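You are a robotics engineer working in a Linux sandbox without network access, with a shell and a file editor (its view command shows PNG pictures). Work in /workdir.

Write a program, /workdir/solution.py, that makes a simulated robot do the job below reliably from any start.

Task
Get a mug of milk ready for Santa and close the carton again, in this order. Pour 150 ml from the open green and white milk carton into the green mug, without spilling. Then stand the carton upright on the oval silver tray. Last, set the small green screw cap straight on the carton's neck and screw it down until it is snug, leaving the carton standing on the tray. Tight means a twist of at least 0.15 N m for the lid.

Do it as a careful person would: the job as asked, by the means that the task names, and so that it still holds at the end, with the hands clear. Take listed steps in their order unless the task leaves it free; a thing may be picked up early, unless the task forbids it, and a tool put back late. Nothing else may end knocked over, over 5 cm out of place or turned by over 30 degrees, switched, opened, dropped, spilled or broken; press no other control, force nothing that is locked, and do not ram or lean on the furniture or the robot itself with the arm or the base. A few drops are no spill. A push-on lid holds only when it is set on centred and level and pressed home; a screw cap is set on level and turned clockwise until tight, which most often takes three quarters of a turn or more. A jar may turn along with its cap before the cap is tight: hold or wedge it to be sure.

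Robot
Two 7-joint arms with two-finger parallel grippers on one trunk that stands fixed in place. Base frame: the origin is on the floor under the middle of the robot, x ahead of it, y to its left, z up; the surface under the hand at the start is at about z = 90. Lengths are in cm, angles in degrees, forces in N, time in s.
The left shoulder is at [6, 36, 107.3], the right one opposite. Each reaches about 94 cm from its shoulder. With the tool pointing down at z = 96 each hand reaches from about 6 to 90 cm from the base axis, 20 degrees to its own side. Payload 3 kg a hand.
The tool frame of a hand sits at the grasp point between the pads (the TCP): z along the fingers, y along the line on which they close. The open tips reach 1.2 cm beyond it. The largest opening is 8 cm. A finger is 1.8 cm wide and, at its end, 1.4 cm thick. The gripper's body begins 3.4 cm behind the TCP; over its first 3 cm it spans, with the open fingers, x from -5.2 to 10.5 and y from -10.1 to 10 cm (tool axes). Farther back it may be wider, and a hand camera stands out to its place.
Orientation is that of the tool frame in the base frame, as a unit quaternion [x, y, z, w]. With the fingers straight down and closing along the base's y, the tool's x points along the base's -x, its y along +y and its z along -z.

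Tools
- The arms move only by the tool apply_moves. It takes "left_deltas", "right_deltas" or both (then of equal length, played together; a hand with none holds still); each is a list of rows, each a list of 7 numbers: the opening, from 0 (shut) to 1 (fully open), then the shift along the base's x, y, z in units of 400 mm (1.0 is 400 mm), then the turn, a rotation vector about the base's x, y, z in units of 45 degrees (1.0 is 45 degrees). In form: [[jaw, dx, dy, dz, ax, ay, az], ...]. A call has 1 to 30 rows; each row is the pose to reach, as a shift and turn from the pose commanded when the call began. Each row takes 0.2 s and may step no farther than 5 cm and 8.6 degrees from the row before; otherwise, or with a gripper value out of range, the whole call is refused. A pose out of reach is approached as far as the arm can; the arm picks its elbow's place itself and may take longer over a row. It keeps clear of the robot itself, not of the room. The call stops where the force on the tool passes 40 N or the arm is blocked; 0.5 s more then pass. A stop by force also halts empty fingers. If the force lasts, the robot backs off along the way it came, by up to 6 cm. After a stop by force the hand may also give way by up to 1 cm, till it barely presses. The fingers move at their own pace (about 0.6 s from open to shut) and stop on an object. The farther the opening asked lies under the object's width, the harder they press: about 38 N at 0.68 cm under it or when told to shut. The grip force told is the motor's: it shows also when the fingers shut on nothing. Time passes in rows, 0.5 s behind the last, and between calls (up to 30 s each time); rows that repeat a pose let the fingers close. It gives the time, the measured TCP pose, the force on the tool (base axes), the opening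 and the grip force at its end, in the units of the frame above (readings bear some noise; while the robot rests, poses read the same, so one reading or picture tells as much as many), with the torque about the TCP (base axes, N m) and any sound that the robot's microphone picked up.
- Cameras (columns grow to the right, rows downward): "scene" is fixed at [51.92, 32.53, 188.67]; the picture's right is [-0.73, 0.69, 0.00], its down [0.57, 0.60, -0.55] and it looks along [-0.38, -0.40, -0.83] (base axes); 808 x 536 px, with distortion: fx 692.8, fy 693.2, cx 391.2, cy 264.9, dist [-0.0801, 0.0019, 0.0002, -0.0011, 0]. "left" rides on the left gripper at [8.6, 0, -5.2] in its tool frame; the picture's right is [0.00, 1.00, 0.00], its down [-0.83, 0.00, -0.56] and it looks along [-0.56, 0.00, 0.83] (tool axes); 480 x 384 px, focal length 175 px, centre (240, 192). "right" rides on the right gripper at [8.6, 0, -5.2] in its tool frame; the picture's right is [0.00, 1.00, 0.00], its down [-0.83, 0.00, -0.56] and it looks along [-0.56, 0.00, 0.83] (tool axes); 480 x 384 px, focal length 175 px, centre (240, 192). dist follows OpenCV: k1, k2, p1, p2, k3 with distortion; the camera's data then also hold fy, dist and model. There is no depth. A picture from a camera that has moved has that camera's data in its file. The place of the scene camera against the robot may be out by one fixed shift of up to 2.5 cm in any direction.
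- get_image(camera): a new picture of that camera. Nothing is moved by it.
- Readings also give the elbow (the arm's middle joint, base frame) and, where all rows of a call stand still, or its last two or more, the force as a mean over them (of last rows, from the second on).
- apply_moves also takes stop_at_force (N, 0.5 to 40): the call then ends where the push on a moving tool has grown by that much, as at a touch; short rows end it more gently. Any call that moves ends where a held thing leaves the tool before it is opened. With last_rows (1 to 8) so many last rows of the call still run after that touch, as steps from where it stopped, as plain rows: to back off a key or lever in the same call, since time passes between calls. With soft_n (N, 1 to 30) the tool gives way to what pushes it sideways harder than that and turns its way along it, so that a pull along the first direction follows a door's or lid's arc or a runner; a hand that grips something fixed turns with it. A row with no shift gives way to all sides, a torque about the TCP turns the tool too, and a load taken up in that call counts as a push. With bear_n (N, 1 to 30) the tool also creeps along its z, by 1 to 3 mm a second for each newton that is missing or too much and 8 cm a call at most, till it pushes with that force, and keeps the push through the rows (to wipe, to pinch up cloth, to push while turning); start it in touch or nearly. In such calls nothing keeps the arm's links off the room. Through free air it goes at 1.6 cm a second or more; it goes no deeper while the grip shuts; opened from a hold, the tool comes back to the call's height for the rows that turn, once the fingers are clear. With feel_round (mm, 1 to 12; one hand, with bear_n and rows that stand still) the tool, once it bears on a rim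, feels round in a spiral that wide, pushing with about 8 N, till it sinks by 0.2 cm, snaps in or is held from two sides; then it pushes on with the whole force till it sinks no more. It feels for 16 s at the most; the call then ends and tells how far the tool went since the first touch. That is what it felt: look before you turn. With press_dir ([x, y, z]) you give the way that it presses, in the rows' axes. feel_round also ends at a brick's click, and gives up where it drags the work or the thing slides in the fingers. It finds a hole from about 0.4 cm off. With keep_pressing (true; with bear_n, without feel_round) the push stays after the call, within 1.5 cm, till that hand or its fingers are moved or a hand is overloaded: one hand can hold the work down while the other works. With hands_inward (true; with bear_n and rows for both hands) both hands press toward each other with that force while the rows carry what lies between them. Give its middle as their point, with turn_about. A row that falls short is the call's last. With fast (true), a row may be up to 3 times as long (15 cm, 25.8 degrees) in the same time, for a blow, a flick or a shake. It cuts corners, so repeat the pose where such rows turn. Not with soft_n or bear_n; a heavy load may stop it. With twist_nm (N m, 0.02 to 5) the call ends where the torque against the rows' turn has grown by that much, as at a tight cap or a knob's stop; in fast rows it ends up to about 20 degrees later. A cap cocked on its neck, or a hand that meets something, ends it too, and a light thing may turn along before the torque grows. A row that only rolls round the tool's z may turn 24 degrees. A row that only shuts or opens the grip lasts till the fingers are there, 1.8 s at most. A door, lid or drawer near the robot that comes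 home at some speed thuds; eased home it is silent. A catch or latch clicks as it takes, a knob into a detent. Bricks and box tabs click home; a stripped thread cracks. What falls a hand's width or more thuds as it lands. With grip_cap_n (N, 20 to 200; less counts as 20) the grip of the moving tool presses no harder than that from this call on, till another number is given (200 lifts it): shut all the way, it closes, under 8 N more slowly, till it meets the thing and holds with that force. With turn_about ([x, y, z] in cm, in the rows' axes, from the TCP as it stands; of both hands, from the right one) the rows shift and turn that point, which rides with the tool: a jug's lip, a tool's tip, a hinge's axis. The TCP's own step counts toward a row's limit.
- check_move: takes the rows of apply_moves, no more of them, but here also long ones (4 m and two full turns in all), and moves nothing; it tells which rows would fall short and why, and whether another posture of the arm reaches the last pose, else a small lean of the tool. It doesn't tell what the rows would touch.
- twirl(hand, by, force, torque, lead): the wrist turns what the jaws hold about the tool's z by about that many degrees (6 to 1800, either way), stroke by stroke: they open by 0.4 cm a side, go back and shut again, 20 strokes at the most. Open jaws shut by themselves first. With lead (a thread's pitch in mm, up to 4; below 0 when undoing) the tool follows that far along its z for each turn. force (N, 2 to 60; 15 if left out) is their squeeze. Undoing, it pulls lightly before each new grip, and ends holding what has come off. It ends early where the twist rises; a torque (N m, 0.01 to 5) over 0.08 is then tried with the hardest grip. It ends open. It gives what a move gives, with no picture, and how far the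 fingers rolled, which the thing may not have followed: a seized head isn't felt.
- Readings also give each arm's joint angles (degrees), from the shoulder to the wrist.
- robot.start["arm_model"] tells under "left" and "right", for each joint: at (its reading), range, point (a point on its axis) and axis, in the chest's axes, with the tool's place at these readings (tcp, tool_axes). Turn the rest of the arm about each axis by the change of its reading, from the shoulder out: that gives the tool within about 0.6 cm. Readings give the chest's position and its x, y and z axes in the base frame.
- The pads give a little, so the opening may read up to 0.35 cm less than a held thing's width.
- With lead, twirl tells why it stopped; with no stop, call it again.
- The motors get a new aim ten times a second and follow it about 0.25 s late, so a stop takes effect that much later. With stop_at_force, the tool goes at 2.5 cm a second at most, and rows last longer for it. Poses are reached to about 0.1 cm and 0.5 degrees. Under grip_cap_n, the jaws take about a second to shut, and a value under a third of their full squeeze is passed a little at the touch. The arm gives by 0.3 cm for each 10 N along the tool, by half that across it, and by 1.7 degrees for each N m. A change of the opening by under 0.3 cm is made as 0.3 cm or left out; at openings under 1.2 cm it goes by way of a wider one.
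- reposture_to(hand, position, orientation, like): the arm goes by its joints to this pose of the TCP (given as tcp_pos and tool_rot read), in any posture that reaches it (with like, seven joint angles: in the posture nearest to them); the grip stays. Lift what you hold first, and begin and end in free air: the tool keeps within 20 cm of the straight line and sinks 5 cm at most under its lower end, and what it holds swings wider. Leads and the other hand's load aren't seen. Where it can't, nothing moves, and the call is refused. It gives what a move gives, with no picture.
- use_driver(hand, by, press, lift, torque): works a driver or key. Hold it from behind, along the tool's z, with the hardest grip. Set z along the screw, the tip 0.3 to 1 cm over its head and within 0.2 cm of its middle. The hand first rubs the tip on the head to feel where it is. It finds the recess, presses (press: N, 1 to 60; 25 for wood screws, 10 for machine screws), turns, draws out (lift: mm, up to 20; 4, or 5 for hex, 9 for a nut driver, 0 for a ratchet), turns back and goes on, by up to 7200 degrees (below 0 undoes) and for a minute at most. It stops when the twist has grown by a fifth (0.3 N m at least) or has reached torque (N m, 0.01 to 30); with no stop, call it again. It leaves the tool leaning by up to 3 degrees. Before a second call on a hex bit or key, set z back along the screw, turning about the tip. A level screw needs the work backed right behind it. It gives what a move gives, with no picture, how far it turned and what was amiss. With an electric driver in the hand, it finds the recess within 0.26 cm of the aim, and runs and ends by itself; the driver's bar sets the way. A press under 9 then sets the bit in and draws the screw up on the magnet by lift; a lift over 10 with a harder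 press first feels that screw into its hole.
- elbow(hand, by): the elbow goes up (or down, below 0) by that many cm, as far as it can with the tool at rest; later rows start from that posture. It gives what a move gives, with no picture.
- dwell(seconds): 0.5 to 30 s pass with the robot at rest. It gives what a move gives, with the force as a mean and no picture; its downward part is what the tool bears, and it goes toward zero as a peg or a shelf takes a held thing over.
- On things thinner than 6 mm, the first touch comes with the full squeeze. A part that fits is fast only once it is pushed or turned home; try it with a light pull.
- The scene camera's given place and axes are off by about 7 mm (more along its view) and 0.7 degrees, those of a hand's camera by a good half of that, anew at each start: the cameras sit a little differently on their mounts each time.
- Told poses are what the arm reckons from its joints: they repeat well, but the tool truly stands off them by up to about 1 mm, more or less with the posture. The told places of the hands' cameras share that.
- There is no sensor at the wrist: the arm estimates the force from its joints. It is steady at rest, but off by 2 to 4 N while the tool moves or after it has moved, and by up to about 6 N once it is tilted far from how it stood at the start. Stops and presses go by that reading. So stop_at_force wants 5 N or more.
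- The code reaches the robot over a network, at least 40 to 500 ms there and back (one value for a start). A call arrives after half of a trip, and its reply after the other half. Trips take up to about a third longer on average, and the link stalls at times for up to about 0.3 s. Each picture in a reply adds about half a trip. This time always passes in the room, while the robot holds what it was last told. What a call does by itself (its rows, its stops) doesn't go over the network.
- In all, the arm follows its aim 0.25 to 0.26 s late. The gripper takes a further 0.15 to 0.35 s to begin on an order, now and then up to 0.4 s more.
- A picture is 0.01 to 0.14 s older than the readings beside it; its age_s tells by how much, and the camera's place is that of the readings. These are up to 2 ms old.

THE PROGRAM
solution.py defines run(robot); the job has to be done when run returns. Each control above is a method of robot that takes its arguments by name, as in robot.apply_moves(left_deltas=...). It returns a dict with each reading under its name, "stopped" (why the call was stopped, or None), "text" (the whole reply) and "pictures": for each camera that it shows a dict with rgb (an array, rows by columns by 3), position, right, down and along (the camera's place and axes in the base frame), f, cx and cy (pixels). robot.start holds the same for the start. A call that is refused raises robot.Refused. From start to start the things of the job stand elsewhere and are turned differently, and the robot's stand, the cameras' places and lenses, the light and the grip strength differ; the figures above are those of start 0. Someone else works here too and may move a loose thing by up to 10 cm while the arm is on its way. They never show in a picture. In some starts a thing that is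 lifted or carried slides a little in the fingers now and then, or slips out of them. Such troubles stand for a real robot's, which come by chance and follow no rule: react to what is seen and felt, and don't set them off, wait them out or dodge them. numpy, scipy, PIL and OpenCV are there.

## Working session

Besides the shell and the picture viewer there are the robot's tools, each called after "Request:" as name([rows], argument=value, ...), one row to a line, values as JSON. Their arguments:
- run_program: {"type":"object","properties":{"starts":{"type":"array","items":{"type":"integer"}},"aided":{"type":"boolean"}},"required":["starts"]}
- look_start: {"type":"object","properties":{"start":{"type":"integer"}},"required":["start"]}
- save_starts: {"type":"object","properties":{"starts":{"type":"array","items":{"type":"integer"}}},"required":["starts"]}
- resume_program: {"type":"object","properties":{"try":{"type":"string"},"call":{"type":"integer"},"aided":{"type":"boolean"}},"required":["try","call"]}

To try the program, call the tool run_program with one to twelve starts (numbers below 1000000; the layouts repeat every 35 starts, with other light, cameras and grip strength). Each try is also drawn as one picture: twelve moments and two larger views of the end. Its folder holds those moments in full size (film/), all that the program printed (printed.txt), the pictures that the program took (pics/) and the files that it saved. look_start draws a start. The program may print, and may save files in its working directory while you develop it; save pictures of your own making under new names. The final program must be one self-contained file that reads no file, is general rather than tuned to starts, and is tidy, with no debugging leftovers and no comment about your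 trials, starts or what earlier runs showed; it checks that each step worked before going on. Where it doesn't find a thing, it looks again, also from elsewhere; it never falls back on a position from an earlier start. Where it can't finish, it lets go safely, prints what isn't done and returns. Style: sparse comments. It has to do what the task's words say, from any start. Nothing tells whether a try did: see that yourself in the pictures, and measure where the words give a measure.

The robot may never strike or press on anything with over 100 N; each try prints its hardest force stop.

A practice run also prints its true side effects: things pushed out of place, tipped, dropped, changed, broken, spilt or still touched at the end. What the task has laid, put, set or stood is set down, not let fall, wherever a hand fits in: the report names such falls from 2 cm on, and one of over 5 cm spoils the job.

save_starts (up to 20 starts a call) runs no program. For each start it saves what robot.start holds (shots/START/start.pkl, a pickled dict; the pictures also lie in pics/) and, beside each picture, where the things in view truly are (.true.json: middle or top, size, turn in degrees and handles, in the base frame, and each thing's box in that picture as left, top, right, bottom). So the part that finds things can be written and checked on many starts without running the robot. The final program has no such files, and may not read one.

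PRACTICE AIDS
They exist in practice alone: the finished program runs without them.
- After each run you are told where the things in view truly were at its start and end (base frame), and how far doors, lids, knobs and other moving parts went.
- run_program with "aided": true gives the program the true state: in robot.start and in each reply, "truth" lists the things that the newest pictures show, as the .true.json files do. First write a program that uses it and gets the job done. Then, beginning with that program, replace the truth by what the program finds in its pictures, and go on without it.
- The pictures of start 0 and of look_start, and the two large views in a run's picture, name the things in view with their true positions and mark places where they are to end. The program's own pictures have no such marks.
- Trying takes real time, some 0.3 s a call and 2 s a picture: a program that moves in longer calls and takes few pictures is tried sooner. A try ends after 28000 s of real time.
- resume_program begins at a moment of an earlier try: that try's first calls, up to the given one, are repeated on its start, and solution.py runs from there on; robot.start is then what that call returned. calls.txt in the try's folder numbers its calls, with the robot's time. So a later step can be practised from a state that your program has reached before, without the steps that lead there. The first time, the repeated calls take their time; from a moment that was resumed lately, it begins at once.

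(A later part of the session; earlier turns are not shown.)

```bash
cd /workdir; cat build.sh; wc -l src/*; cat src/p4_job.py
```

```text
#!/bin/bash
# build.sh dev [extra files] | final
cd /workdir
if [ "$1" = final ]; then cat src/p[0-9]_*.py | grep -v '#dev$' > solution.py; else shift; cat src/p[0-9]_*.py src/z_dev.py "$@" > solution.py; fi
python3 -m py_compile solution.py
   47 src/base0.py
   83 src/c1.py
   20 src/e1.py
   40 src/e2.py
   21 src/e3.py
   34 src/e4.py
   20 src/e5.py
   41 src/e6.py
   10 src/e7.py
   15 src/e8.py
   18 src/e9.py
   93 src/p0_geo.py
  242 src/p1_view.py
  260 src/p2_things.py
   97 src/p3_hand.py
  631 src/p4_job.py
    5 src/x1.py
    3 src/x_nopour.py
   70 src/z_dev.py
 1750 total


# ---------------------------------------------------------------- the job

WANTED, WET_EDGE = 150.0, 5.0
TWIST = 0.3
LEFT_SHOULDER = np.array([6.0, 36.0, 0.0])
CARRY_HEIGHT = TABLE + 13
POUR_DEPTH, HOLD_DEPTH, GRIP_INSET = 7.8, 8.4, 0.6
FIRST_TILT, LAST_TILT, LIP_SHORT = 45.0, 118.0, 1.5
HOLD_SIDE, CAP_HEADING, CAP_LEAN = -100.0, 170.0, 14.0
SEATED, SCREWED_DOWN = -0.3, -0.6

TABLE_LOOKOUTS = [(31, 2, 145), (31, 14, 143), (31, -8, 143), (38, 4, 140)]
TRAY_LOOKOUTS = [(33, -35, 146), (38, -44, 146), (31, -26, 146)]
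CAP_LOOKOUTS = [(31, -20, 138), (31, -8, 138), (38, -36, 140), (24, -40, 140)]
MUG_LOOKOUTS = [(-6, -14, 136), (-10, -6, 142), (0, -20, 140)]
LEFT_REST = np.array([42.0, 3.0, 120.0]), pointing_level(-110)
RIGHT_REST = np.array([38.0, -28.0, 135.0]), pointing_down(240)

# Spheres that fill a hand, in the tool frame: x, y, z, radius.
HAND_BULK = np.array([(x, y, -5.0, 1.7) for x in (-3.5, 0) for y in (-8.4, -4, 0, 4, 8.4)]
                     + [(0, y, z, 1.1) for y, z in ((-3.5, 0), (3.5, 0), (-4.5, -2), (4.5, -2))]
                     + [(8.4, 0, -5.4, 2.3), (4.5, 0, -6.5, 2.3)] + [(0, 0, z, 5.0) for z in (-12, -18, -24)])


def side_near(carton, wanted):
    return wanted + wrap(bearing(carton.axes[:, 0]) - wanted, 90)


def pour_pose(mug, side, tilt, mouth):
    """The left hand's pose for a tilt of the carton, given its mouth in the tool frame."""
    ahead, onward = heading(side), heading(side - 90)
    axes = frame(ahead, UP * cos(tilt) + onward * sin(tilt))
    lowest = np.interp(tilt, (FIRST_TILT, 65), (CARRY_HEIGHT, MUG_RIM - 2))
    height = max(lowest + CARTON_HEIGHT * cos(tilt) + 2.55 * sin(tilt), MUG_RIM + 4.5)
    lip = mug * FLAT - (LIP_SHORT + 0.15 * max(0, 60 - tilt)) * onward - 0.6 * ahead + height * UP
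    return lip - LIP * (onward * cos(tilt) - UP * sin(tilt)) - axes @ mouth, axes


def watch_poses(mug, side):
    """A pose on the way to the watch over the mug, and the watch itself."""
    gaze, across = heading(side + 150), heading(side + 60)
    axes = frame(gaze * sin(25) - UP * cos(25) + 0.25 * across, across)
    place = mug - 8.5 * gaze + 11 * UP - axes @ CAMERA_PLACE
    return (place - 8 * gaze + 15 * UP, axes), (place, axes)


def cap_grasp(turn):
    """The right hand's offset from the foot of the lying cap, and its axes."""
    return 1.6 * UP - 0.25 * heading(turn), pointing_down(turn) @ rotation([0, CAP_LEAN, 0])


def trend(times, values):
    """The last value and the slope of a line through the samples that one stray sample does not upset."""
    t, v = np.array(times), np.array(values)
    a, b = np.triu_indices(len(t), 1)
    slope = np.median((v[b] - v[a]) / (t[b] - t[a]))
    return np.median(v + slope * (t[-1] - t)), slope


class Job:
    def __init__(self, robot):
        self.robot, self.readings = robot, dict(robot.start)
        self.left, self.right = (Hand(robot, self.readings, name) for name in ("left", "right"))
        self.carton = self.mug = self.handle = self.tray = self.cap = None
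        self.held = self.held_cap = self.cap_turn = None
        self.side = self.watch = None
        self.tilt = self.poured = 0.0
        self.gauge = Gauge()
        self.floor = TABLE

    # ---- finding things

    def find_tray(self):
        for eye in TRAY_LOOKOUTS:
            self.right.move(*looking_down(eye))
            view = self.right.look()
            self.tray = fit_tray(view, view.origin, 20)
            if self.tray:
                return
        raise Trouble("the tray was not found")

    def survey(self):
        self.left.rise_to(135)
        for eye in TABLE_LOOKOUTS:
            self.left.move(*looking_down(eye))
            view = self.left.look()
            self.carton, mug = find_carton(view), fit_mug(view, view.origin, 30)
            if mug is not None:
                self.left.move(*looking_down(mug * FLAT + 131 * UP))
                view = self.left.look()
                if self.see_mug(view, mug):
                    self.handle = find_handle(view, self.mug)
            if self.carton and self.mug is not None:
                return
        raise Trouble("the mug was not found" if self.carton else "the carton was not found")

    def see_mug(self, view, guess):
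        mug = fit_mug(view, guess, 13)
        self.mug = self.mug if mug is None else mug
        return mug is not None

    def see_carton(self, view):
        fit = standing_carton(view, self.carton.place, bearing(self.carton.axes[:, 0]))
        self.carton = fit or self.carton
        return fit is not None

    def expect_carton(self):
        if not self.see_carton(self.left.look()):
            raise Lost("the carton is not where it was")

    def see_held_carton(self):
        """Update where the carton sits in the left hand."""
        place, axes = self.left.place, self.left.axes
        if self.left.opening < CARTON_WIDTH - 1:
            raise Dropped("the carton slipped out of the hand")
        mouth, attitude = self.held
        fit = held_carton(self.left.look(), place + axes @ mouth, axes @ attitude, axes)
        if fit:
            self.held = (fit.place - place) @ axes, attitude
        if not fit or norm(self.held[0] - mouth) > .3: log('SLID' if fit else 'HELD UNSEEN', self.held[0])  #dev

    # ---- handling the carton

    def grip_carton(self):
        self.left.grip(0)
        if abs(self.left.opening - CARTON_WIDTH) > 0.6:
            self.left.grip(8)
            raise Lost("the fingers missed the carton")
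        place, axes = self.left.place, self.left.axes
        self.held = (self.carton.place - place) @ axes, axes.T @ self.carton.axes

    def carton_mouth(self):
        return self.left.place + self.left.axes @ self.held[0]

    def raise_carton(self):
        self.left.rise_to(self.left.place[2] + CARRY_HEIGHT + CARTON_HEIGHT - self.carton_mouth()[2], step=2)

    def carry_carton(self, spot, side):
        axes = pointing_level(side)
        self.left.move(spot * FLAT + (CARRY_HEIGHT + CARTON_HEIGHT) * UP - axes @ self.held[0], axes, step=2.5, swing=4)
        self.see_held_carton()

    def lower_carton(self):
        """Lower the upright carton until it stands. Returns how far over the expected floor that is."""
        def gap():
            return self.carton_mouth()[2] - CARTON_HEIGHT - self.floor

        if gap() > 3.0:
            self.left.move(self.left.place - (gap() - 2.5) * UP, step=1.5)
        for _ in range(3):
            if self.left.touch_down(max(gap(), 0) + 0.8, 0.25, 8):
                return gap()
        raise Trouble("the carton found nothing to stand on")

    def release_carton(self):
        top = self.carton_mouth() * FLAT + (self.floor + CARTON_HEIGHT) * UP
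        self.carton = Fit(top, rotation(bearing((self.left.axes @ self.held[1])[:, 0]) * UP), 0, 0)
        self.held = None
        self.left.grip(8)

    def draw_back(self):
        """Draw the open left hand away from the carton."""
        way = self.left.axes[:, 2]
        self.left.move(self.left.place - max(7.5 - (self.carton.place - self.left.place) @ way, 0) * way, step=1.5)

    def leave_carton(self):
        self.release_carton()
        self.draw_back()
        self.left.move(*LEFT_REST)

    def close_in(self, side, depth, stages):
        """Bring the level hand round the carton, by stages of (back, up) from its top, and grip it."""
        for back, up in stages:
            side = side_near(self.carton, side)
            self.left.move(self.carton.place - back * heading(side) + up * UP, pointing_level(side))
            self.expect_carton()
        side, top = side_near(self.carton, side), self.carton.place
        self.left.move(top - 6.5 * heading(side) - depth * UP, pointing_level(side))
        view = self.left.look()
        if neck_from_side(view, top) is None and not standing_carton(view, top, side, 0.3):
            raise Lost("the carton is not where it was")
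        self.left.move(top - GRIP_INSET * heading(side) - depth * UP, step=1.5)
        self.grip_carton()

    def can_take_from(self, side):
        top, way = self.carton.place, heading(side)
        stages = [top - back * way + up * UP for back, up in ((12, 12), (12, 4), (9, -8), (0, -8))]
        return (side < bearing(top - LEFT_SHOULDER) - 22
                and self.left.reaches([(place, pointing_level(side)) for place in stages]))

    def turn_carton(self, wanted):
        """Turn the carton on its spot so that a side faces the arm."""
        side = wanted
        for up in (14, 4):
            side = side_near(self.carton, side)
            self.left.move(self.carton.place + up * UP, pointing_down(side - 90))
            self.expect_carton()
        self.left.move(self.carton.place - 2.9 * UP, pointing_down(side_near(self.carton, side) - 90), step=1.5)
        self.grip_carton()
        self.left.move(self.left.place + 0.6 * UP)
        self.left.move(axes=pointing_down(wanted - 90), swing=4)
        self.lower_carton()
        self.release_carton()
        self.left.move(self.left.place + 14 * UP)
        self.expect_carton()

    def take_carton(self):
        side = side_near(self.carton, -95)
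        if not self.can_take_from(side):
            side = np.clip(bearing(self.carton.place - LEFT_SHOULDER) - 55, -130, -100)
            self.turn_carton(side)
        self.left.move(self.carton.place - 10 * heading(side) + 14 * UP, pointing_level(side))
        self.close_in(side, POUR_DEPTH, [(10, 7), (7, -2)])
        for _ in range(4):
            self.left.move(self.left.place + 3 * UP, step=1)
            self.see_held_carton()
            if self.held[0][0] > POUR_DEPTH - 0.8:
                return
            self.lower_carton()
            self.release_carton()
            self.left.move(self.left.place * FLAT + (self.carton.place[2] - POUR_DEPTH) * UP, step=1)
            self.grip_carton()
        raise Trouble("the carton keeps sliding in the fingers")

    def fetch_carton(self):
        self.right.rise_to(137)
        self.find_tray()
        for _ in range(5):
            self.survey()
            try:
                self.take_carton()
                return
            except (Lost, Dropped):
                self.held = None
                self.left.grip(8)
                self.draw_back()
        raise Trouble("the carton could not be picked up")

    # ---- pouring

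    def bring_to_mug(self):
        """Hold the carton beside the mug, from a side that both arms reach and that is clear of the handle."""
        easiest = np.clip(-90 - self.mug[1], -115, -88)
        for shift in sorted(range(-36, 37, 3), key=abs):
            side = easiest + shift
            if self.handle is not None and abs(wrap(self.handle - side - 132)) < 27:
                continue
            poses = [pour_pose(self.mug, side, tilt, self.held[0]) for tilt in (0, 40, 70, 90, 105)]
            if not self.left.reaches(poses):
                continue
            self.left.move(*poses[0], step=2.5, swing=4)
            self.see_held_carton()
            self.side = side
            self.tilt_to(FIRST_TILT)
            if self.right.reaches([RIGHT_REST, *watch_poses(self.mug, side)]):
                log('side', side, shift, self.mug, self.handle)  #dev
                return
            log('right cannot', side)  #dev
            self.tilt_to(0)
        raise Trouble("the mug is out of reach")

    def tilt_to(self, tilt, swing=3.0):
        count = row_count(0, tilt - self.tilt, 1, swing)
        tilts = self.tilt + (tilt - self.tilt) * (eased(count) if count > 3 else np.arange(1, count + 1) / count)
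        poses = [pour_pose(self.mug, self.side, t, self.held[0]) for t in tilts]
        self.tilt = tilt
        self.left.follow(self.left.line_to(*poses[0], 3.5, 7, False) + poses[1:])

    def take_up_watch(self):
        self.right.move(*RIGHT_REST)
        mug, self.watch = self.mug, watch_poses(self.mug, self.side)
        for pose in self.watch:
            self.right.move(*pose)
            view = self.right.look()
            if not self.see_mug(view, mug) or norm(self.mug - mug) > 1.2:
                self.mug = mug
                raise Lost("the mug is not where it was")
        self.gauge.aim(view, self.mug)

    def leave_mug(self):
        if self.tilt > FIRST_TILT:
            self.tilt_to(FIRST_TILT)
        if self.watch:
            near, self.watch = self.watch[0], None
            self.right.move(*near)
            self.right.move(*RIGHT_REST)
        if self.tilt > 0:
            self.tilt_to(0)

    def find_mug_again(self):
        for eye in MUG_LOOKOUTS:
            pose = looking_down(self.mug * FLAT + eye)
            if self.right.reaches([pose]):
                self.right.move(*pose)
                if self.see_mug(self.right.look(), self.mug):
                    self.right.move(*RIGHT_REST)
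                    return
        raise Trouble("the mug was not found again")

    def look_into_mug(self):
        view = self.right.look()
        if not self.gauge.in_place(view):
            raise Lost("the mug is not where it was")
        return view

    def let_out(self, volume):
        """Tilt on by as much as lets that many more ml over the lip."""
        if self.tilt >= LAST_TILT:
            raise Trouble("the carton is empty")
        self.tilt_to(np.clip(tilt_keeping(kept_at(self.tilt) - volume), self.tilt - 4, self.tilt + 5), swing=1.5)

    def await_milk(self):
        """Tilt in steps until milk falls into the mug."""
        view = self.look_into_mug()
        before = self.gauge.volume(view)
        while True:
            last, tilt = view, self.tilt
            if before == 0:
                self.gauge.take_as_empty(view)
            self.let_out(20 if before else 35)
            view = self.look_into_mug()
            splashed, volume = self.gauge.splashed(last, view), self.gauge.volume(view)
            log('wait', self.tilt, self.gauge.q2, volume, self.gauge.q, self.gauge.q3)  #dev
            if splashed or volume > before + 4:
                return
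            if self.tilt > 70 and self.tilt // 5 != tilt // 5:
                self.see_held_carton()

    def run_milk(self):
        """Keep the milk running, ever more slowly, until it is about to reach the mark."""
        times, volumes = [], []
        while True:
            times.append(self.readings["time"])
            volumes.append(self.gauge.volume(self.look_into_mug()))
            period, volume, rate = 1.0, volumes[-1], 2.0
            if len(times) > 2:
                period = times[-1] - times[-2]
                recent = max(4, int(4.5 / period) + 1)
                volume, rate = trend(times[-recent:], volumes[-recent:])
            log('flow', self.tilt, volumes[-1], volume, rate, self.gauge.q, self.gauge.q3)  #dev
            if volume + max(rate, 0) * (0.3 + period) >= WANTED + WET_EDGE:
                return
            wanted_rate = np.clip((WANTED - volume) / 6, 2.5, 6)
            self.let_out((2 * wanted_rate - max(rate, 0)) * period)

    def stop_milk(self):
        self.tilt_to(max(min(tilt_keeping(kept_at(self.tilt) + 110), self.tilt - 3), FIRST_TILT), swing=4)

    def fill_mug(self):
        for _ in range(4):
            try:
                self.await_milk()
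                self.run_milk()
            finally:
                self.stop_milk()
            self.left.note(self.robot.dwell(seconds=3))
            self.poured = self.gauge.volume(self.look_into_mug())
            log('rest', self.tilt, self.poured, self.gauge.q)  #dev
            if self.poured > WANTED - 7:
                return

    def pour(self):
        self.raise_carton()
        for _ in range(5):
            self.bring_to_mug()
            try:
                self.take_up_watch()
                self.fill_mug()
            except Lost:
                self.leave_mug()
                self.find_mug_again()
                continue
            self.leave_mug()
            print(f"The mug holds about {self.poured:.0f} ml.")
            return
        raise Trouble("the mug does not stay in its place")

    # ---- the tray

    def tray_spot(self):
        """A little off the tray's middle, on the robot's side, where the hands have room."""
        middle, length = self.tray
        return (middle + 4 * heading(90 + wrap(length - 90, 180))) * FLAT

    def tray_share(self, points):
        """How far out on the tray the points are: 0 in its middle, 1 on its rim."""
        middle, length = self.tray
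        return np.linalg.norm((points - middle) @ rotation(length * UP) * FLAT / TRAY_HALVES, axis=-1)

    def stand_on_tray(self):
        for _ in range(4):
            self.find_tray()
            for back in (14, 0):
                self.carry_carton(self.tray_spot() - back * heading(HOLD_SIDE), HOLD_SIDE)
                tray = fit_tray(self.right.look(), self.tray[0], 12)
                log('tray', back, tray and tray[0] - self.tray[0], fit_tray.q)  #dev
                if tray and norm(tray[0] - self.tray[0]) > 1.5:
                    self.tray = tray
            if norm(self.carton_mouth() * FLAT - self.tray_spot()) < 1.5:
                self.floor = TRAY_FLOOR
                gap = self.lower_carton()
                log('stood', gap)  #dev
                if abs(gap) < 0.6:
                    self.leave_carton()
                    return
                self.floor = TABLE
                self.raise_carton()
            self.carry_carton(self.tray_spot() - 25 * heading(HOLD_SIDE), HOLD_SIDE)
        raise Trouble("the carton did not come to stand on the tray")

    # ---- the cap

    def find_cap(self):
        for eye in CAP_LOOKOUTS:
            self.right.move(*looking_down(eye))
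            view = self.right.look()
            for floor in (TABLE, TRAY_FLOOR):
                cap = lying_cap(view, view.origin * FLAT + floor * UP, 25)
                if cap is not None and (self.tray_share(cap) < 1) == (floor > TABLE):
                    self.cap = cap
                    return
        raise Trouble("the cap was not found")

    def room_for(self, turn):
        """The least gap between the hand that comes down on the cap and the carton, the mug and the tray's rim."""
        offset, axes = cap_grasp(turn)
        points, radii = self.cap + offset + HAND_BULK[:, :3] @ axes.T, HAND_BULK[:, 3]
        rim = self.tray[0] + (arc(0.95, 0.3) * TRAY_HALVES) @ rotation(self.tray[1] * UP).T
        posts = [(self.carton.place, 4.5), (self.mug, 6.0)] + [(point, 0.6) for point in rim]
        return min(np.min(np.linalg.norm((points - top) * FLAT, axis=1) - radii - radius, initial=9.0,
                          where=points[:, 2] - radii < top[2]) for top, radius in posts)

    def hover_over_cap(self, up, reach):
        offset, axes = cap_grasp(self.cap_turn)
        self.right.move(self.cap + offset + up * UP, axes)
        cap = lying_cap(self.right.look(), self.cap, reach)
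        if cap is None:
            raise Lost("the cap is not where it was")
        self.cap = cap

    def pick_cap(self, turn):
        """Pick the cap up with the hand at that heading, and tell whether the way down was free."""
        self.cap_turn = turn
        offset, axes = cap_grasp(turn)
        self.hover_over_cap(32, 3)
        if not self.right.reaches([(self.cap + offset + up * UP, axes) for up in (20, 10, 0)]):
            return False
        self.hover_over_cap(12, 2)
        self.right.grip(5.0)
        if self.right.touch_down(8.5, 0.5, 9):
            return False
        self.hover_over_cap(3.5, 1)
        self.right.move(self.cap + offset + 3.2 * UP)
        if self.right.touch_down(3.2, 0.5, 9):
            return False
        self.right.grip(0, grip_cap_n=20)
        self.held_cap = (self.cap - self.right.place) @ self.right.axes
        self.move_cap(self.cap + 4 * UP, step=1)
        return True

    def fetch_cap(self):
        self.find_cap()
        log('cap', self.cap, [round(float(self.room_for(t)), 1) for t in range(135, 361, 45)])  #dev
        for turn in sorted(range(135, 361, 15), key=lambda turn: abs(turn - 270) % 45 * 10 + abs(turn - 270)):
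            if self.room_for(turn) > 1.0:
                if self.pick_cap(turn):
                    return
                log('blocked', turn)  #dev
                self.right.rise_to(self.cap[2] + 34)
        raise Trouble("the hand finds no room to pick up the cap")

    def cap_foot(self):
        return self.right.place + self.right.axes @ self.held_cap

    def move_cap(self, foot, axes=None, **pace):
        axes = self.right.axes if axes is None else axes
        self.right.move(foot - axes @ self.held_cap, axes, **pace)
        if abs(self.right.opening - 2 * CAP_RADIUS) > 0.45:
            raise Dropped("the cap is not in the fingers")

    def bring_cap(self):
        self.move_cap(self.cap * FLAT + (self.carton.place[2] + 11) * UP)
        self.move_cap(self.cap_foot(), cap_grasp(CAP_HEADING)[1])
        self.move_cap(self.carton.place + 11 * UP)

    def find_carton_again(self):
        self.move_cap(self.carton.place + 18 * UP)
        view = self.right.look()
        for floor in (TRAY_FLOOR, TABLE):
            fit = find_carton(view, floor)
            if fit and (self.tray_share(fit.place) < 1) == (floor > TABLE):
                self.carton, self.floor = fit, floor
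                break
        self.move_cap(self.carton.place + 11 * UP)

    def steady_carton(self):
        for _ in range(4):
            if not self.see_carton(self.right.look()):
                self.find_carton_again()
            try:
                self.close_in(HOLD_SIDE, HOLD_DEPTH, [(16, 0), (9, -2)])
                return
            except Lost:
                self.draw_back()
                self.left.move(*LEFT_REST)
        raise Trouble("the carton could not be held on the tray")

    def line_up_cap(self, top):
        """Centre the cap just over the neck, as both cameras see it. Tells whether it was seen."""
        for _ in range(6):
            side_view, high_view = self.left.look(), self.right.look()
            seen = cap_from_side(side_view, top, self.cap_foot())
            if seen is None:
                return False
            sideways, gap, roll = seen
            across = cap_from_above(high_view, top, self.cap_foot() * FLAT + (top[2] + gap) * UP)
            ways = np.array([sight_axes(view, top)[:2, 1] for view in (side_view, high_view)])
            offset = np.r_[np.linalg.solve(ways, [sideways, across or 0]), gap]
            log('line', sideways, across, gap, roll, cap_from_side.q)  #dev
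            self.held_cap = (top + offset - self.right.place) @ self.right.axes
            if norm(offset[:2]) < 0.06 and gap < 0.5 and abs(roll) < 2.5:
                break
            level = rotation(-roll * (abs(roll) > 1.5) * sight_axes(side_view, top)[:, 0])
            self.move_cap(top + 0.3 * UP, level @ self.right.axes, step=0.5)
        return True

    def cap_is_under(self, height):
        seen = cap_on_neck(self.left.look(), self.carton.place)
        log('height', seen, cap_on_neck.q)  #dev
        return seen is not None and seen[0] < height and abs(seen[1]) <= 4

    def seat_cap(self):
        for attempt in range(5):
            if attempt % 2 == 0:
                self.move_cap(self.carton.place + 2.5 * UP, step=2)
                top = neck_from_side(self.left.look(), self.carton.place)
                log('neck', neck_from_side.q)  #dev
                if top is not None:
                    self.carton = self.carton._replace(place=top)
            self.move_cap(self.carton.place + 0.85 * UP, step=0.7)
            if self.line_up_cap(self.carton.place):
                self.right.touch_down(1.2, 0.1, 6)
                if self.cap_is_under(SEATED):
                    return
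        raise Trouble("the cap would not go onto the neck")

    def tighten_cap(self):
        grasp = self.cap_foot() * FLAT + (self.carton.place[2] + 0.95) * UP
        self.held_cap = None
        self.right.grip(4.0)
        self.right.move(grasp, pointing_down(bearing(self.right.axes[:, 0])), step=0.5, swing=4)
        self.right.grip(4.0, grip_cap_n=200)
        for _ in range(4):
            reply = self.robot.twirl(hand="right", by=300, force=15, torque=TWIST, lead=3)
            stopped = self.right.note(reply)
            log('twirl', stopped, reply['fingers rolled'], self.right.place - self.carton.place, reply['right_contact_force'], reply['right_torque'])  #dev
            self.right.grip(4.5)
            self.right.move(self.right.place * FLAT + (grasp[2] + 3) * UP, step=1)
            if self.cap_is_under(SCREWED_DOWN) and stopped and "torque asked for" in stopped:
                self.right.rise_to(grasp[2] + 14)
                return
            self.right.move(grasp - 0.15 * UP, step=1)
        raise Trouble("the cap did not get tight")

    def close_carton(self):
        for _ in range(5):
            try:
                self.fetch_cap()
                self.bring_cap()
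                self.steady_carton()
                self.seat_cap()
                break
            except (Lost, Dropped):
                self.held_cap = None
                self.right.grip(8)
                self.right.rise_to(self.carton.place[2] + 12)
                if self.held:
                    self.leave_carton()
        else:
            raise Trouble("the cap could not be brought to the neck")
        self.tighten_cap()
        if self.floor > TABLE and self.tray_share(self.carton.place) < 0.55:
            self.leave_carton()
        else:
            self.right.move(*RIGHT_REST)
            self.raise_carton()
            self.stand_on_tray()

    # ---- giving up

    def put_carton_back(self):
        if self.held:
            if self.carton_mouth()[2] - CARTON_HEIGHT > self.floor + 4:
                self.carry_carton(self.carton.place, HOLD_SIDE)
            self.lower_carton()
            self.leave_carton()

    def put_cap_back(self):
        if self.held_cap is not None:
            self.move_cap(self.cap * FLAT + (self.carton.place[2] + 11) * UP)
            self.move_cap(self.cap_foot(), cap_grasp(self.cap_turn)[1])
            self.move_cap(self.cap + 2 * UP)
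            self.right.touch_down(2.5, 0.25, 6)
        self.right.grip(5.0)
        self.right.rise_to(128)

    def clear_neck(self):
        self.right.rise_to(128)

    def let_go(self):
        for step in (self.leave_mug, self.clear_neck, self.put_carton_back, self.put_cap_back):
            try:
                step()
            except (Trouble, self.robot.Refused) as trouble:
                print(f"While letting go: {trouble}.")


def run(robot):
    job = Job(robot)
    steps = [("pick up the carton", job.fetch_carton), ("pour the milk", job.pour),
             ("stand the carton on the tray", job.stand_on_tray), ("screw the cap on", job.close_carton)]
    for done, (_, step) in enumerate(steps):
        try:
            step()
        except (Trouble, robot.Refused) as trouble:
            print(f"Stopped: {trouble}. Not done: {', '.join(name for name, _ in steps[done:])}.")
            job.let_go()
            return
    print("Done.")
```

```bash
cd /workdir; cat src/p0_geo.py src/p3_hand.py src/z_dev.py src/x_nopour.py
```

```text
"""Pour 150 ml of milk into the mug, stand the carton on the tray and screw its cap on.

The left hand holds the carton. The right hand watches the level in the mug and fits the cap.
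Lengths are in cm and angles in degrees.
"""
from collections import namedtuple
from functools import cached_property

import cv2
import numpy as np
from scipy.spatial.transform import Rotation

UP = np.array([0.0, 0.0, 1.0])
FLAT = np.array([1.0, 1.0, 0.0])


class Trouble(Exception):
    pass


class Lost(Trouble):
    """A thing is not where it was expected."""


class Dropped(Trouble):
    """A held thing has left the fingers."""


# ---------------------------------------------------------------- geometry

def sin(a):
    return np.sin(np.radians(a))


def cos(a):
    return np.cos(np.radians(a))


def norm(v):
    return float(np.linalg.norm(v))


def unit(v):
    v = np.asarray(v, float)
    return v / np.maximum(np.linalg.norm(v, axis=-1, keepdims=True), 1e-9)


def wrap(a, period=360):
    return (a + period / 2) % period - period / 2


def heading(a):
    a = np.asarray(a, float)
    return np.stack([cos(a), sin(a), 0 * a], -1)


def bearing(v):
    return float(np.degrees(np.arctan2(v[1], v[0])))


def rotation(v):
    return Rotation.from_rotvec(np.asarray(v, float), degrees=True).as_matrix()


def turn_of(R):
    return Rotation.from_matrix(R).as_rotvec(degrees=True)


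def frame(z, x):
    z = unit(z)
    x = unit(x - z * np.dot(x, z))
    return np.column_stack([x, np.cross(z, x), z])


def pointing_down(a):
    return frame(-UP, heading(a))


def pointing_level(a):
    return frame(heading(a), UP)


def segment(a, b, n=10):
    return np.linspace(np.asarray(a, float), np.asarray(b, float), n)


def arc(radius, z, start=0, end=360, n=48):
    return radius * heading(start + (np.arange(n) + 0.5) * (end - start) / n) + z * UP


def grid(reach, step):
    ticks = [np.arange(-round(r / step), round(r / step) + 1) * step for r in reach]
    return np.stack(np.meshgrid(*ticks), -1).reshape(-1, len(ticks))


# ---------------------------------------------------------------- the hands

def looking_down(eye):
    axes = pointing_down(180) @ rotation([0, CAMERA_DIP, 0])
    return np.asarray(eye, float) - axes @ CAMERA_PLACE, axes


def row_count(shift, turn, step, swing):
    return max(1, int(np.ceil(max(norm(shift) / step, norm(turn) / swing))))


def eased(count):
    """Shares of the way for a move that begins and ends gently, no step being over 1 / count."""
    if count < 2:
        return np.ones(1)
    speed = np.minimum(np.minimum(np.arange(1, count + 3), np.arange(count + 2, 0, -1)), 3)
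    return np.cumsum(speed) / speed.sum()


class Hand:
    def __init__(self, robot, readings, name):
        self.robot, self.readings, self.name = robot, readings, name
        self.jaw = 1.0
        self.open_pictures = [robot.start["pictures"][name]]
        self.mount = find_mount(self.open_pictures)[0]

    @property
    def place(self):
        return np.array(self.readings[self.name + "_tcp_pos"], float)

    @property
    def axes(self):
        return Rotation.from_quat(self.readings[self.name + "_tool_rot"]).as_matrix()

    @property
    def opening(self):
        return self.readings[self.name + "_gripper_width"]

    def note(self, reply):
        self.readings.update(reply)
        return reply["stopped"]

    def look(self):
        picture = self.robot.get_image(camera=self.name)["pictures"][self.name]
        if self.opening > 7.97 and len(self.open_pictures) < 3:
            self.open_pictures.append(picture)
            self.mount = find_mount(self.open_pictures)[0]
        return View(picture, self.place, self.axes, self.mount, self.opening)

    def rows(self, poses):
        place, axes = self.place, self.axes
        return {self.name + "_deltas": [
            [self.jaw, *((p - place) / 40).tolist(), *(turn_of(R @ axes.T) / 45).tolist()] for p, R in poses]}

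    def reaches(self, poses):
        return "every row is in reach" in self.robot.check_move(**self.rows(poses))["text"]

    def play(self, poses, **options):
        """Go through the poses, one to a row. Returns why the hand was stopped, if it was."""
        for first in range(0, len(poses), 30):
            stopped = self.note(self.robot.apply_moves(**self.rows(poses[first:first + 30]), **options))
            if stopped and "left the tool" in stopped:
                raise Dropped(f"what the {self.name} hand held slipped out")
            if stopped:
                return stopped
        return None

    def line_to(self, place, axes, step, swing, ease):
        start, turned = self.place, self.axes
        shift = np.zeros(3) if place is None else place - start
        turn = np.zeros(3) if axes is None else turn_of(axes @ turned.T)
        count = row_count(shift, turn, step, swing)
        shares = eased(count) if ease else np.arange(1, count + 1) / count
        return [(start + s * shift, rotation(s * turn) @ turned) for s in shares]

    def move(self, place=None, axes=None, step=3.5, swing=6.5):
        self.follow(self.line_to(place, axes, step, swing, True))

    def follow(self, poses):
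        stopped = self.play(poses)
        place, axes = poses[-1]
        if stopped or norm(self.place - place) > 1.0 or norm(turn_of(self.axes @ axes.T)) > 4:
            raise Trouble(f"the {self.name} hand did not get where it should: {stopped or 'out of reach'}")

    def rise_to(self, z, **pace):
        if self.place[2] < z - 0.3:
            self.move(self.place * FLAT + z * UP, **pace)

    def touch_down(self, depth, step, force):
        """Go down until something is touched, and tell whether it was."""
        return bool(self.play(self.line_to(self.place - depth * UP, None, step, 5, False), stop_at_force=force))

    def grip(self, opening, **options):
        self.jaw = float(opening) / 8
        self.play([(self.place, self.axes)] * 4, **options)


import pickle, sys, traceback
np.set_printoptions(precision=2, suppress=True, linewidth=220)
_log = []; _job = []; _n = [0]; _views = []
def _fmt(a):
    if isinstance(a, (float, np.floating)): return f'{a:.2f}'
    if isinstance(a, (tuple, list)): return '(' + ' '.join(map(_fmt, a)) + ')'
    return str(a)
def log(*a):
    open('log.txt', 'a').write(f"{_job[0].readings['time']:.1f} " + ' '.join(map(_fmt, a)) + '\n')
_init = Job.__init__
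def _init2(self, robot): _job.append(self); _init(self, robot)
Job.__init__ = _init2
_look = Hand.look
def _look2(self):
    v = _look(self); _n[0] += 1
    names = [f.name for f in traceback.extract_stack()[:-1] if f.name != 'g']
    tag = '.'.join(names[-2:])
    P = dict(v.picture); P['png'] = cv2.imencode('.png', P.pop('rgb'), [cv2.IMWRITE_PNG_COMPRESSION, 1])[1]
    P['state'] = {k: x for k, x in self.readings.items() if k not in ('pictures', 'truth', 'text', 'arm_model')}
    P['truth'] = dict(_T); P['hand'] = self.name; P['mount'] = self.mount; j = _job[0]
    P['job'] = {k: (tuple(x) if isinstance(x, tuple) else x) for k, x in vars(j).items() if k not in ('robot', 'readings', 'left', 'right', 'gauge')}; P['gauge'] = dict(vars(j.gauge), wall=None)
    pickle.dump(P, open(f'im_{_n[0]:03d}_{tag}.pkl', 'wb'))
    return v
Hand.look = _look2
def _traced(name):
    f = getattr(Job, name)
    def g(self, *a, **k):
        try:
            r = f(self, *a, **k)
        except Trouble as e:
            if not hasattr(e, 'told'): e.told = 1; log('TROUBLE', name, repr(e), [x.lineno for x in traceback.extract_tb(e.__traceback__) if x.name != 'g'], self.left.place, self.right.place, self.left.opening, self.right.opening)
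            raise
        if name == 'see_carton' and not r: log('UNSEEN', _n[0], fit_carton.q)
        if name in ('turn_carton', 'take_carton', 'await_milk', 'pick_cap', 'steady_carton', 'seat_cap', 'tighten_cap', 'stand_on_tray'): log('done', name, _n[0], self.tilt)
        return r
    setattr(Job, name, g)
for _k, _f in list(vars(Job).items()):
    if callable(_f) and not _k.startswith('_'): _traced(_k)
_T = {}
class _Spy:
    def __init__(s, r): s.r = r; s.start = r.start; s.Refused = r.Refused
    def __getattr__(s, k):
        def f(**a):
            r = getattr(s.r, k)(**a)
            for t in r.get('truth') or []:
                n = t['name']; j = _job[0]
                if n in ('milk carton', 'mug', 'silver tray', 'lid'):
                    free = not (n == 'milk carton' and j.held) and not (n == 'lid' and j.held_cap is not None)
                    if n in _T and free and norm(np.array(t['centre']) - _T[n]['centre']) > .6: log('TRUTH', n, t['centre'], t['yaw'], t['tilt'])
                    _T[n] = t
            if r.get('stopped') and 'grown' not in r['stopped'] and k != 'twirl': log('STOP', r['stopped'][:110])
            return r
        return f
_run = run
def run(robot): _run(_Spy(robot))
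def resumed(robot, run_dir, n):
    import glob
    fs = sorted(glob.glob(f'/workdir/runs/{run_dir}/im_*.pkl'))[:n]
    Ps = [pickle.load(open(f, 'rb')) for f in fs]
    j = Job.__new__(Job); _job.append(j)
    j.robot, j.readings = robot, dict(Ps[-1]['state']); j.readings.update(robot.start)
    for name in ('left', 'right'):
        h = Hand.__new__(Hand); h.robot, h.readings, h.name = robot, j.readings, name
        h.open_pictures = [0] * 3; h.mount = [P['mount'] for P in Ps if P['hand'] == name][-1]
        h.jaw = 1.0 if h.opening > 7.9 else 0.0
        setattr(j, name, h)
    vars(j).update(Ps[-1]['job']); j.carton = Fit(*j.carton); j.gauge = Gauge(); vars(j.gauge).update(Ps[-1].get('gauge', {}))
    return j
def _quick(self):
    for t in (60, 70): self.tilt_to(t); self.look_into_mug()
Job.fill_mug = _quick
```

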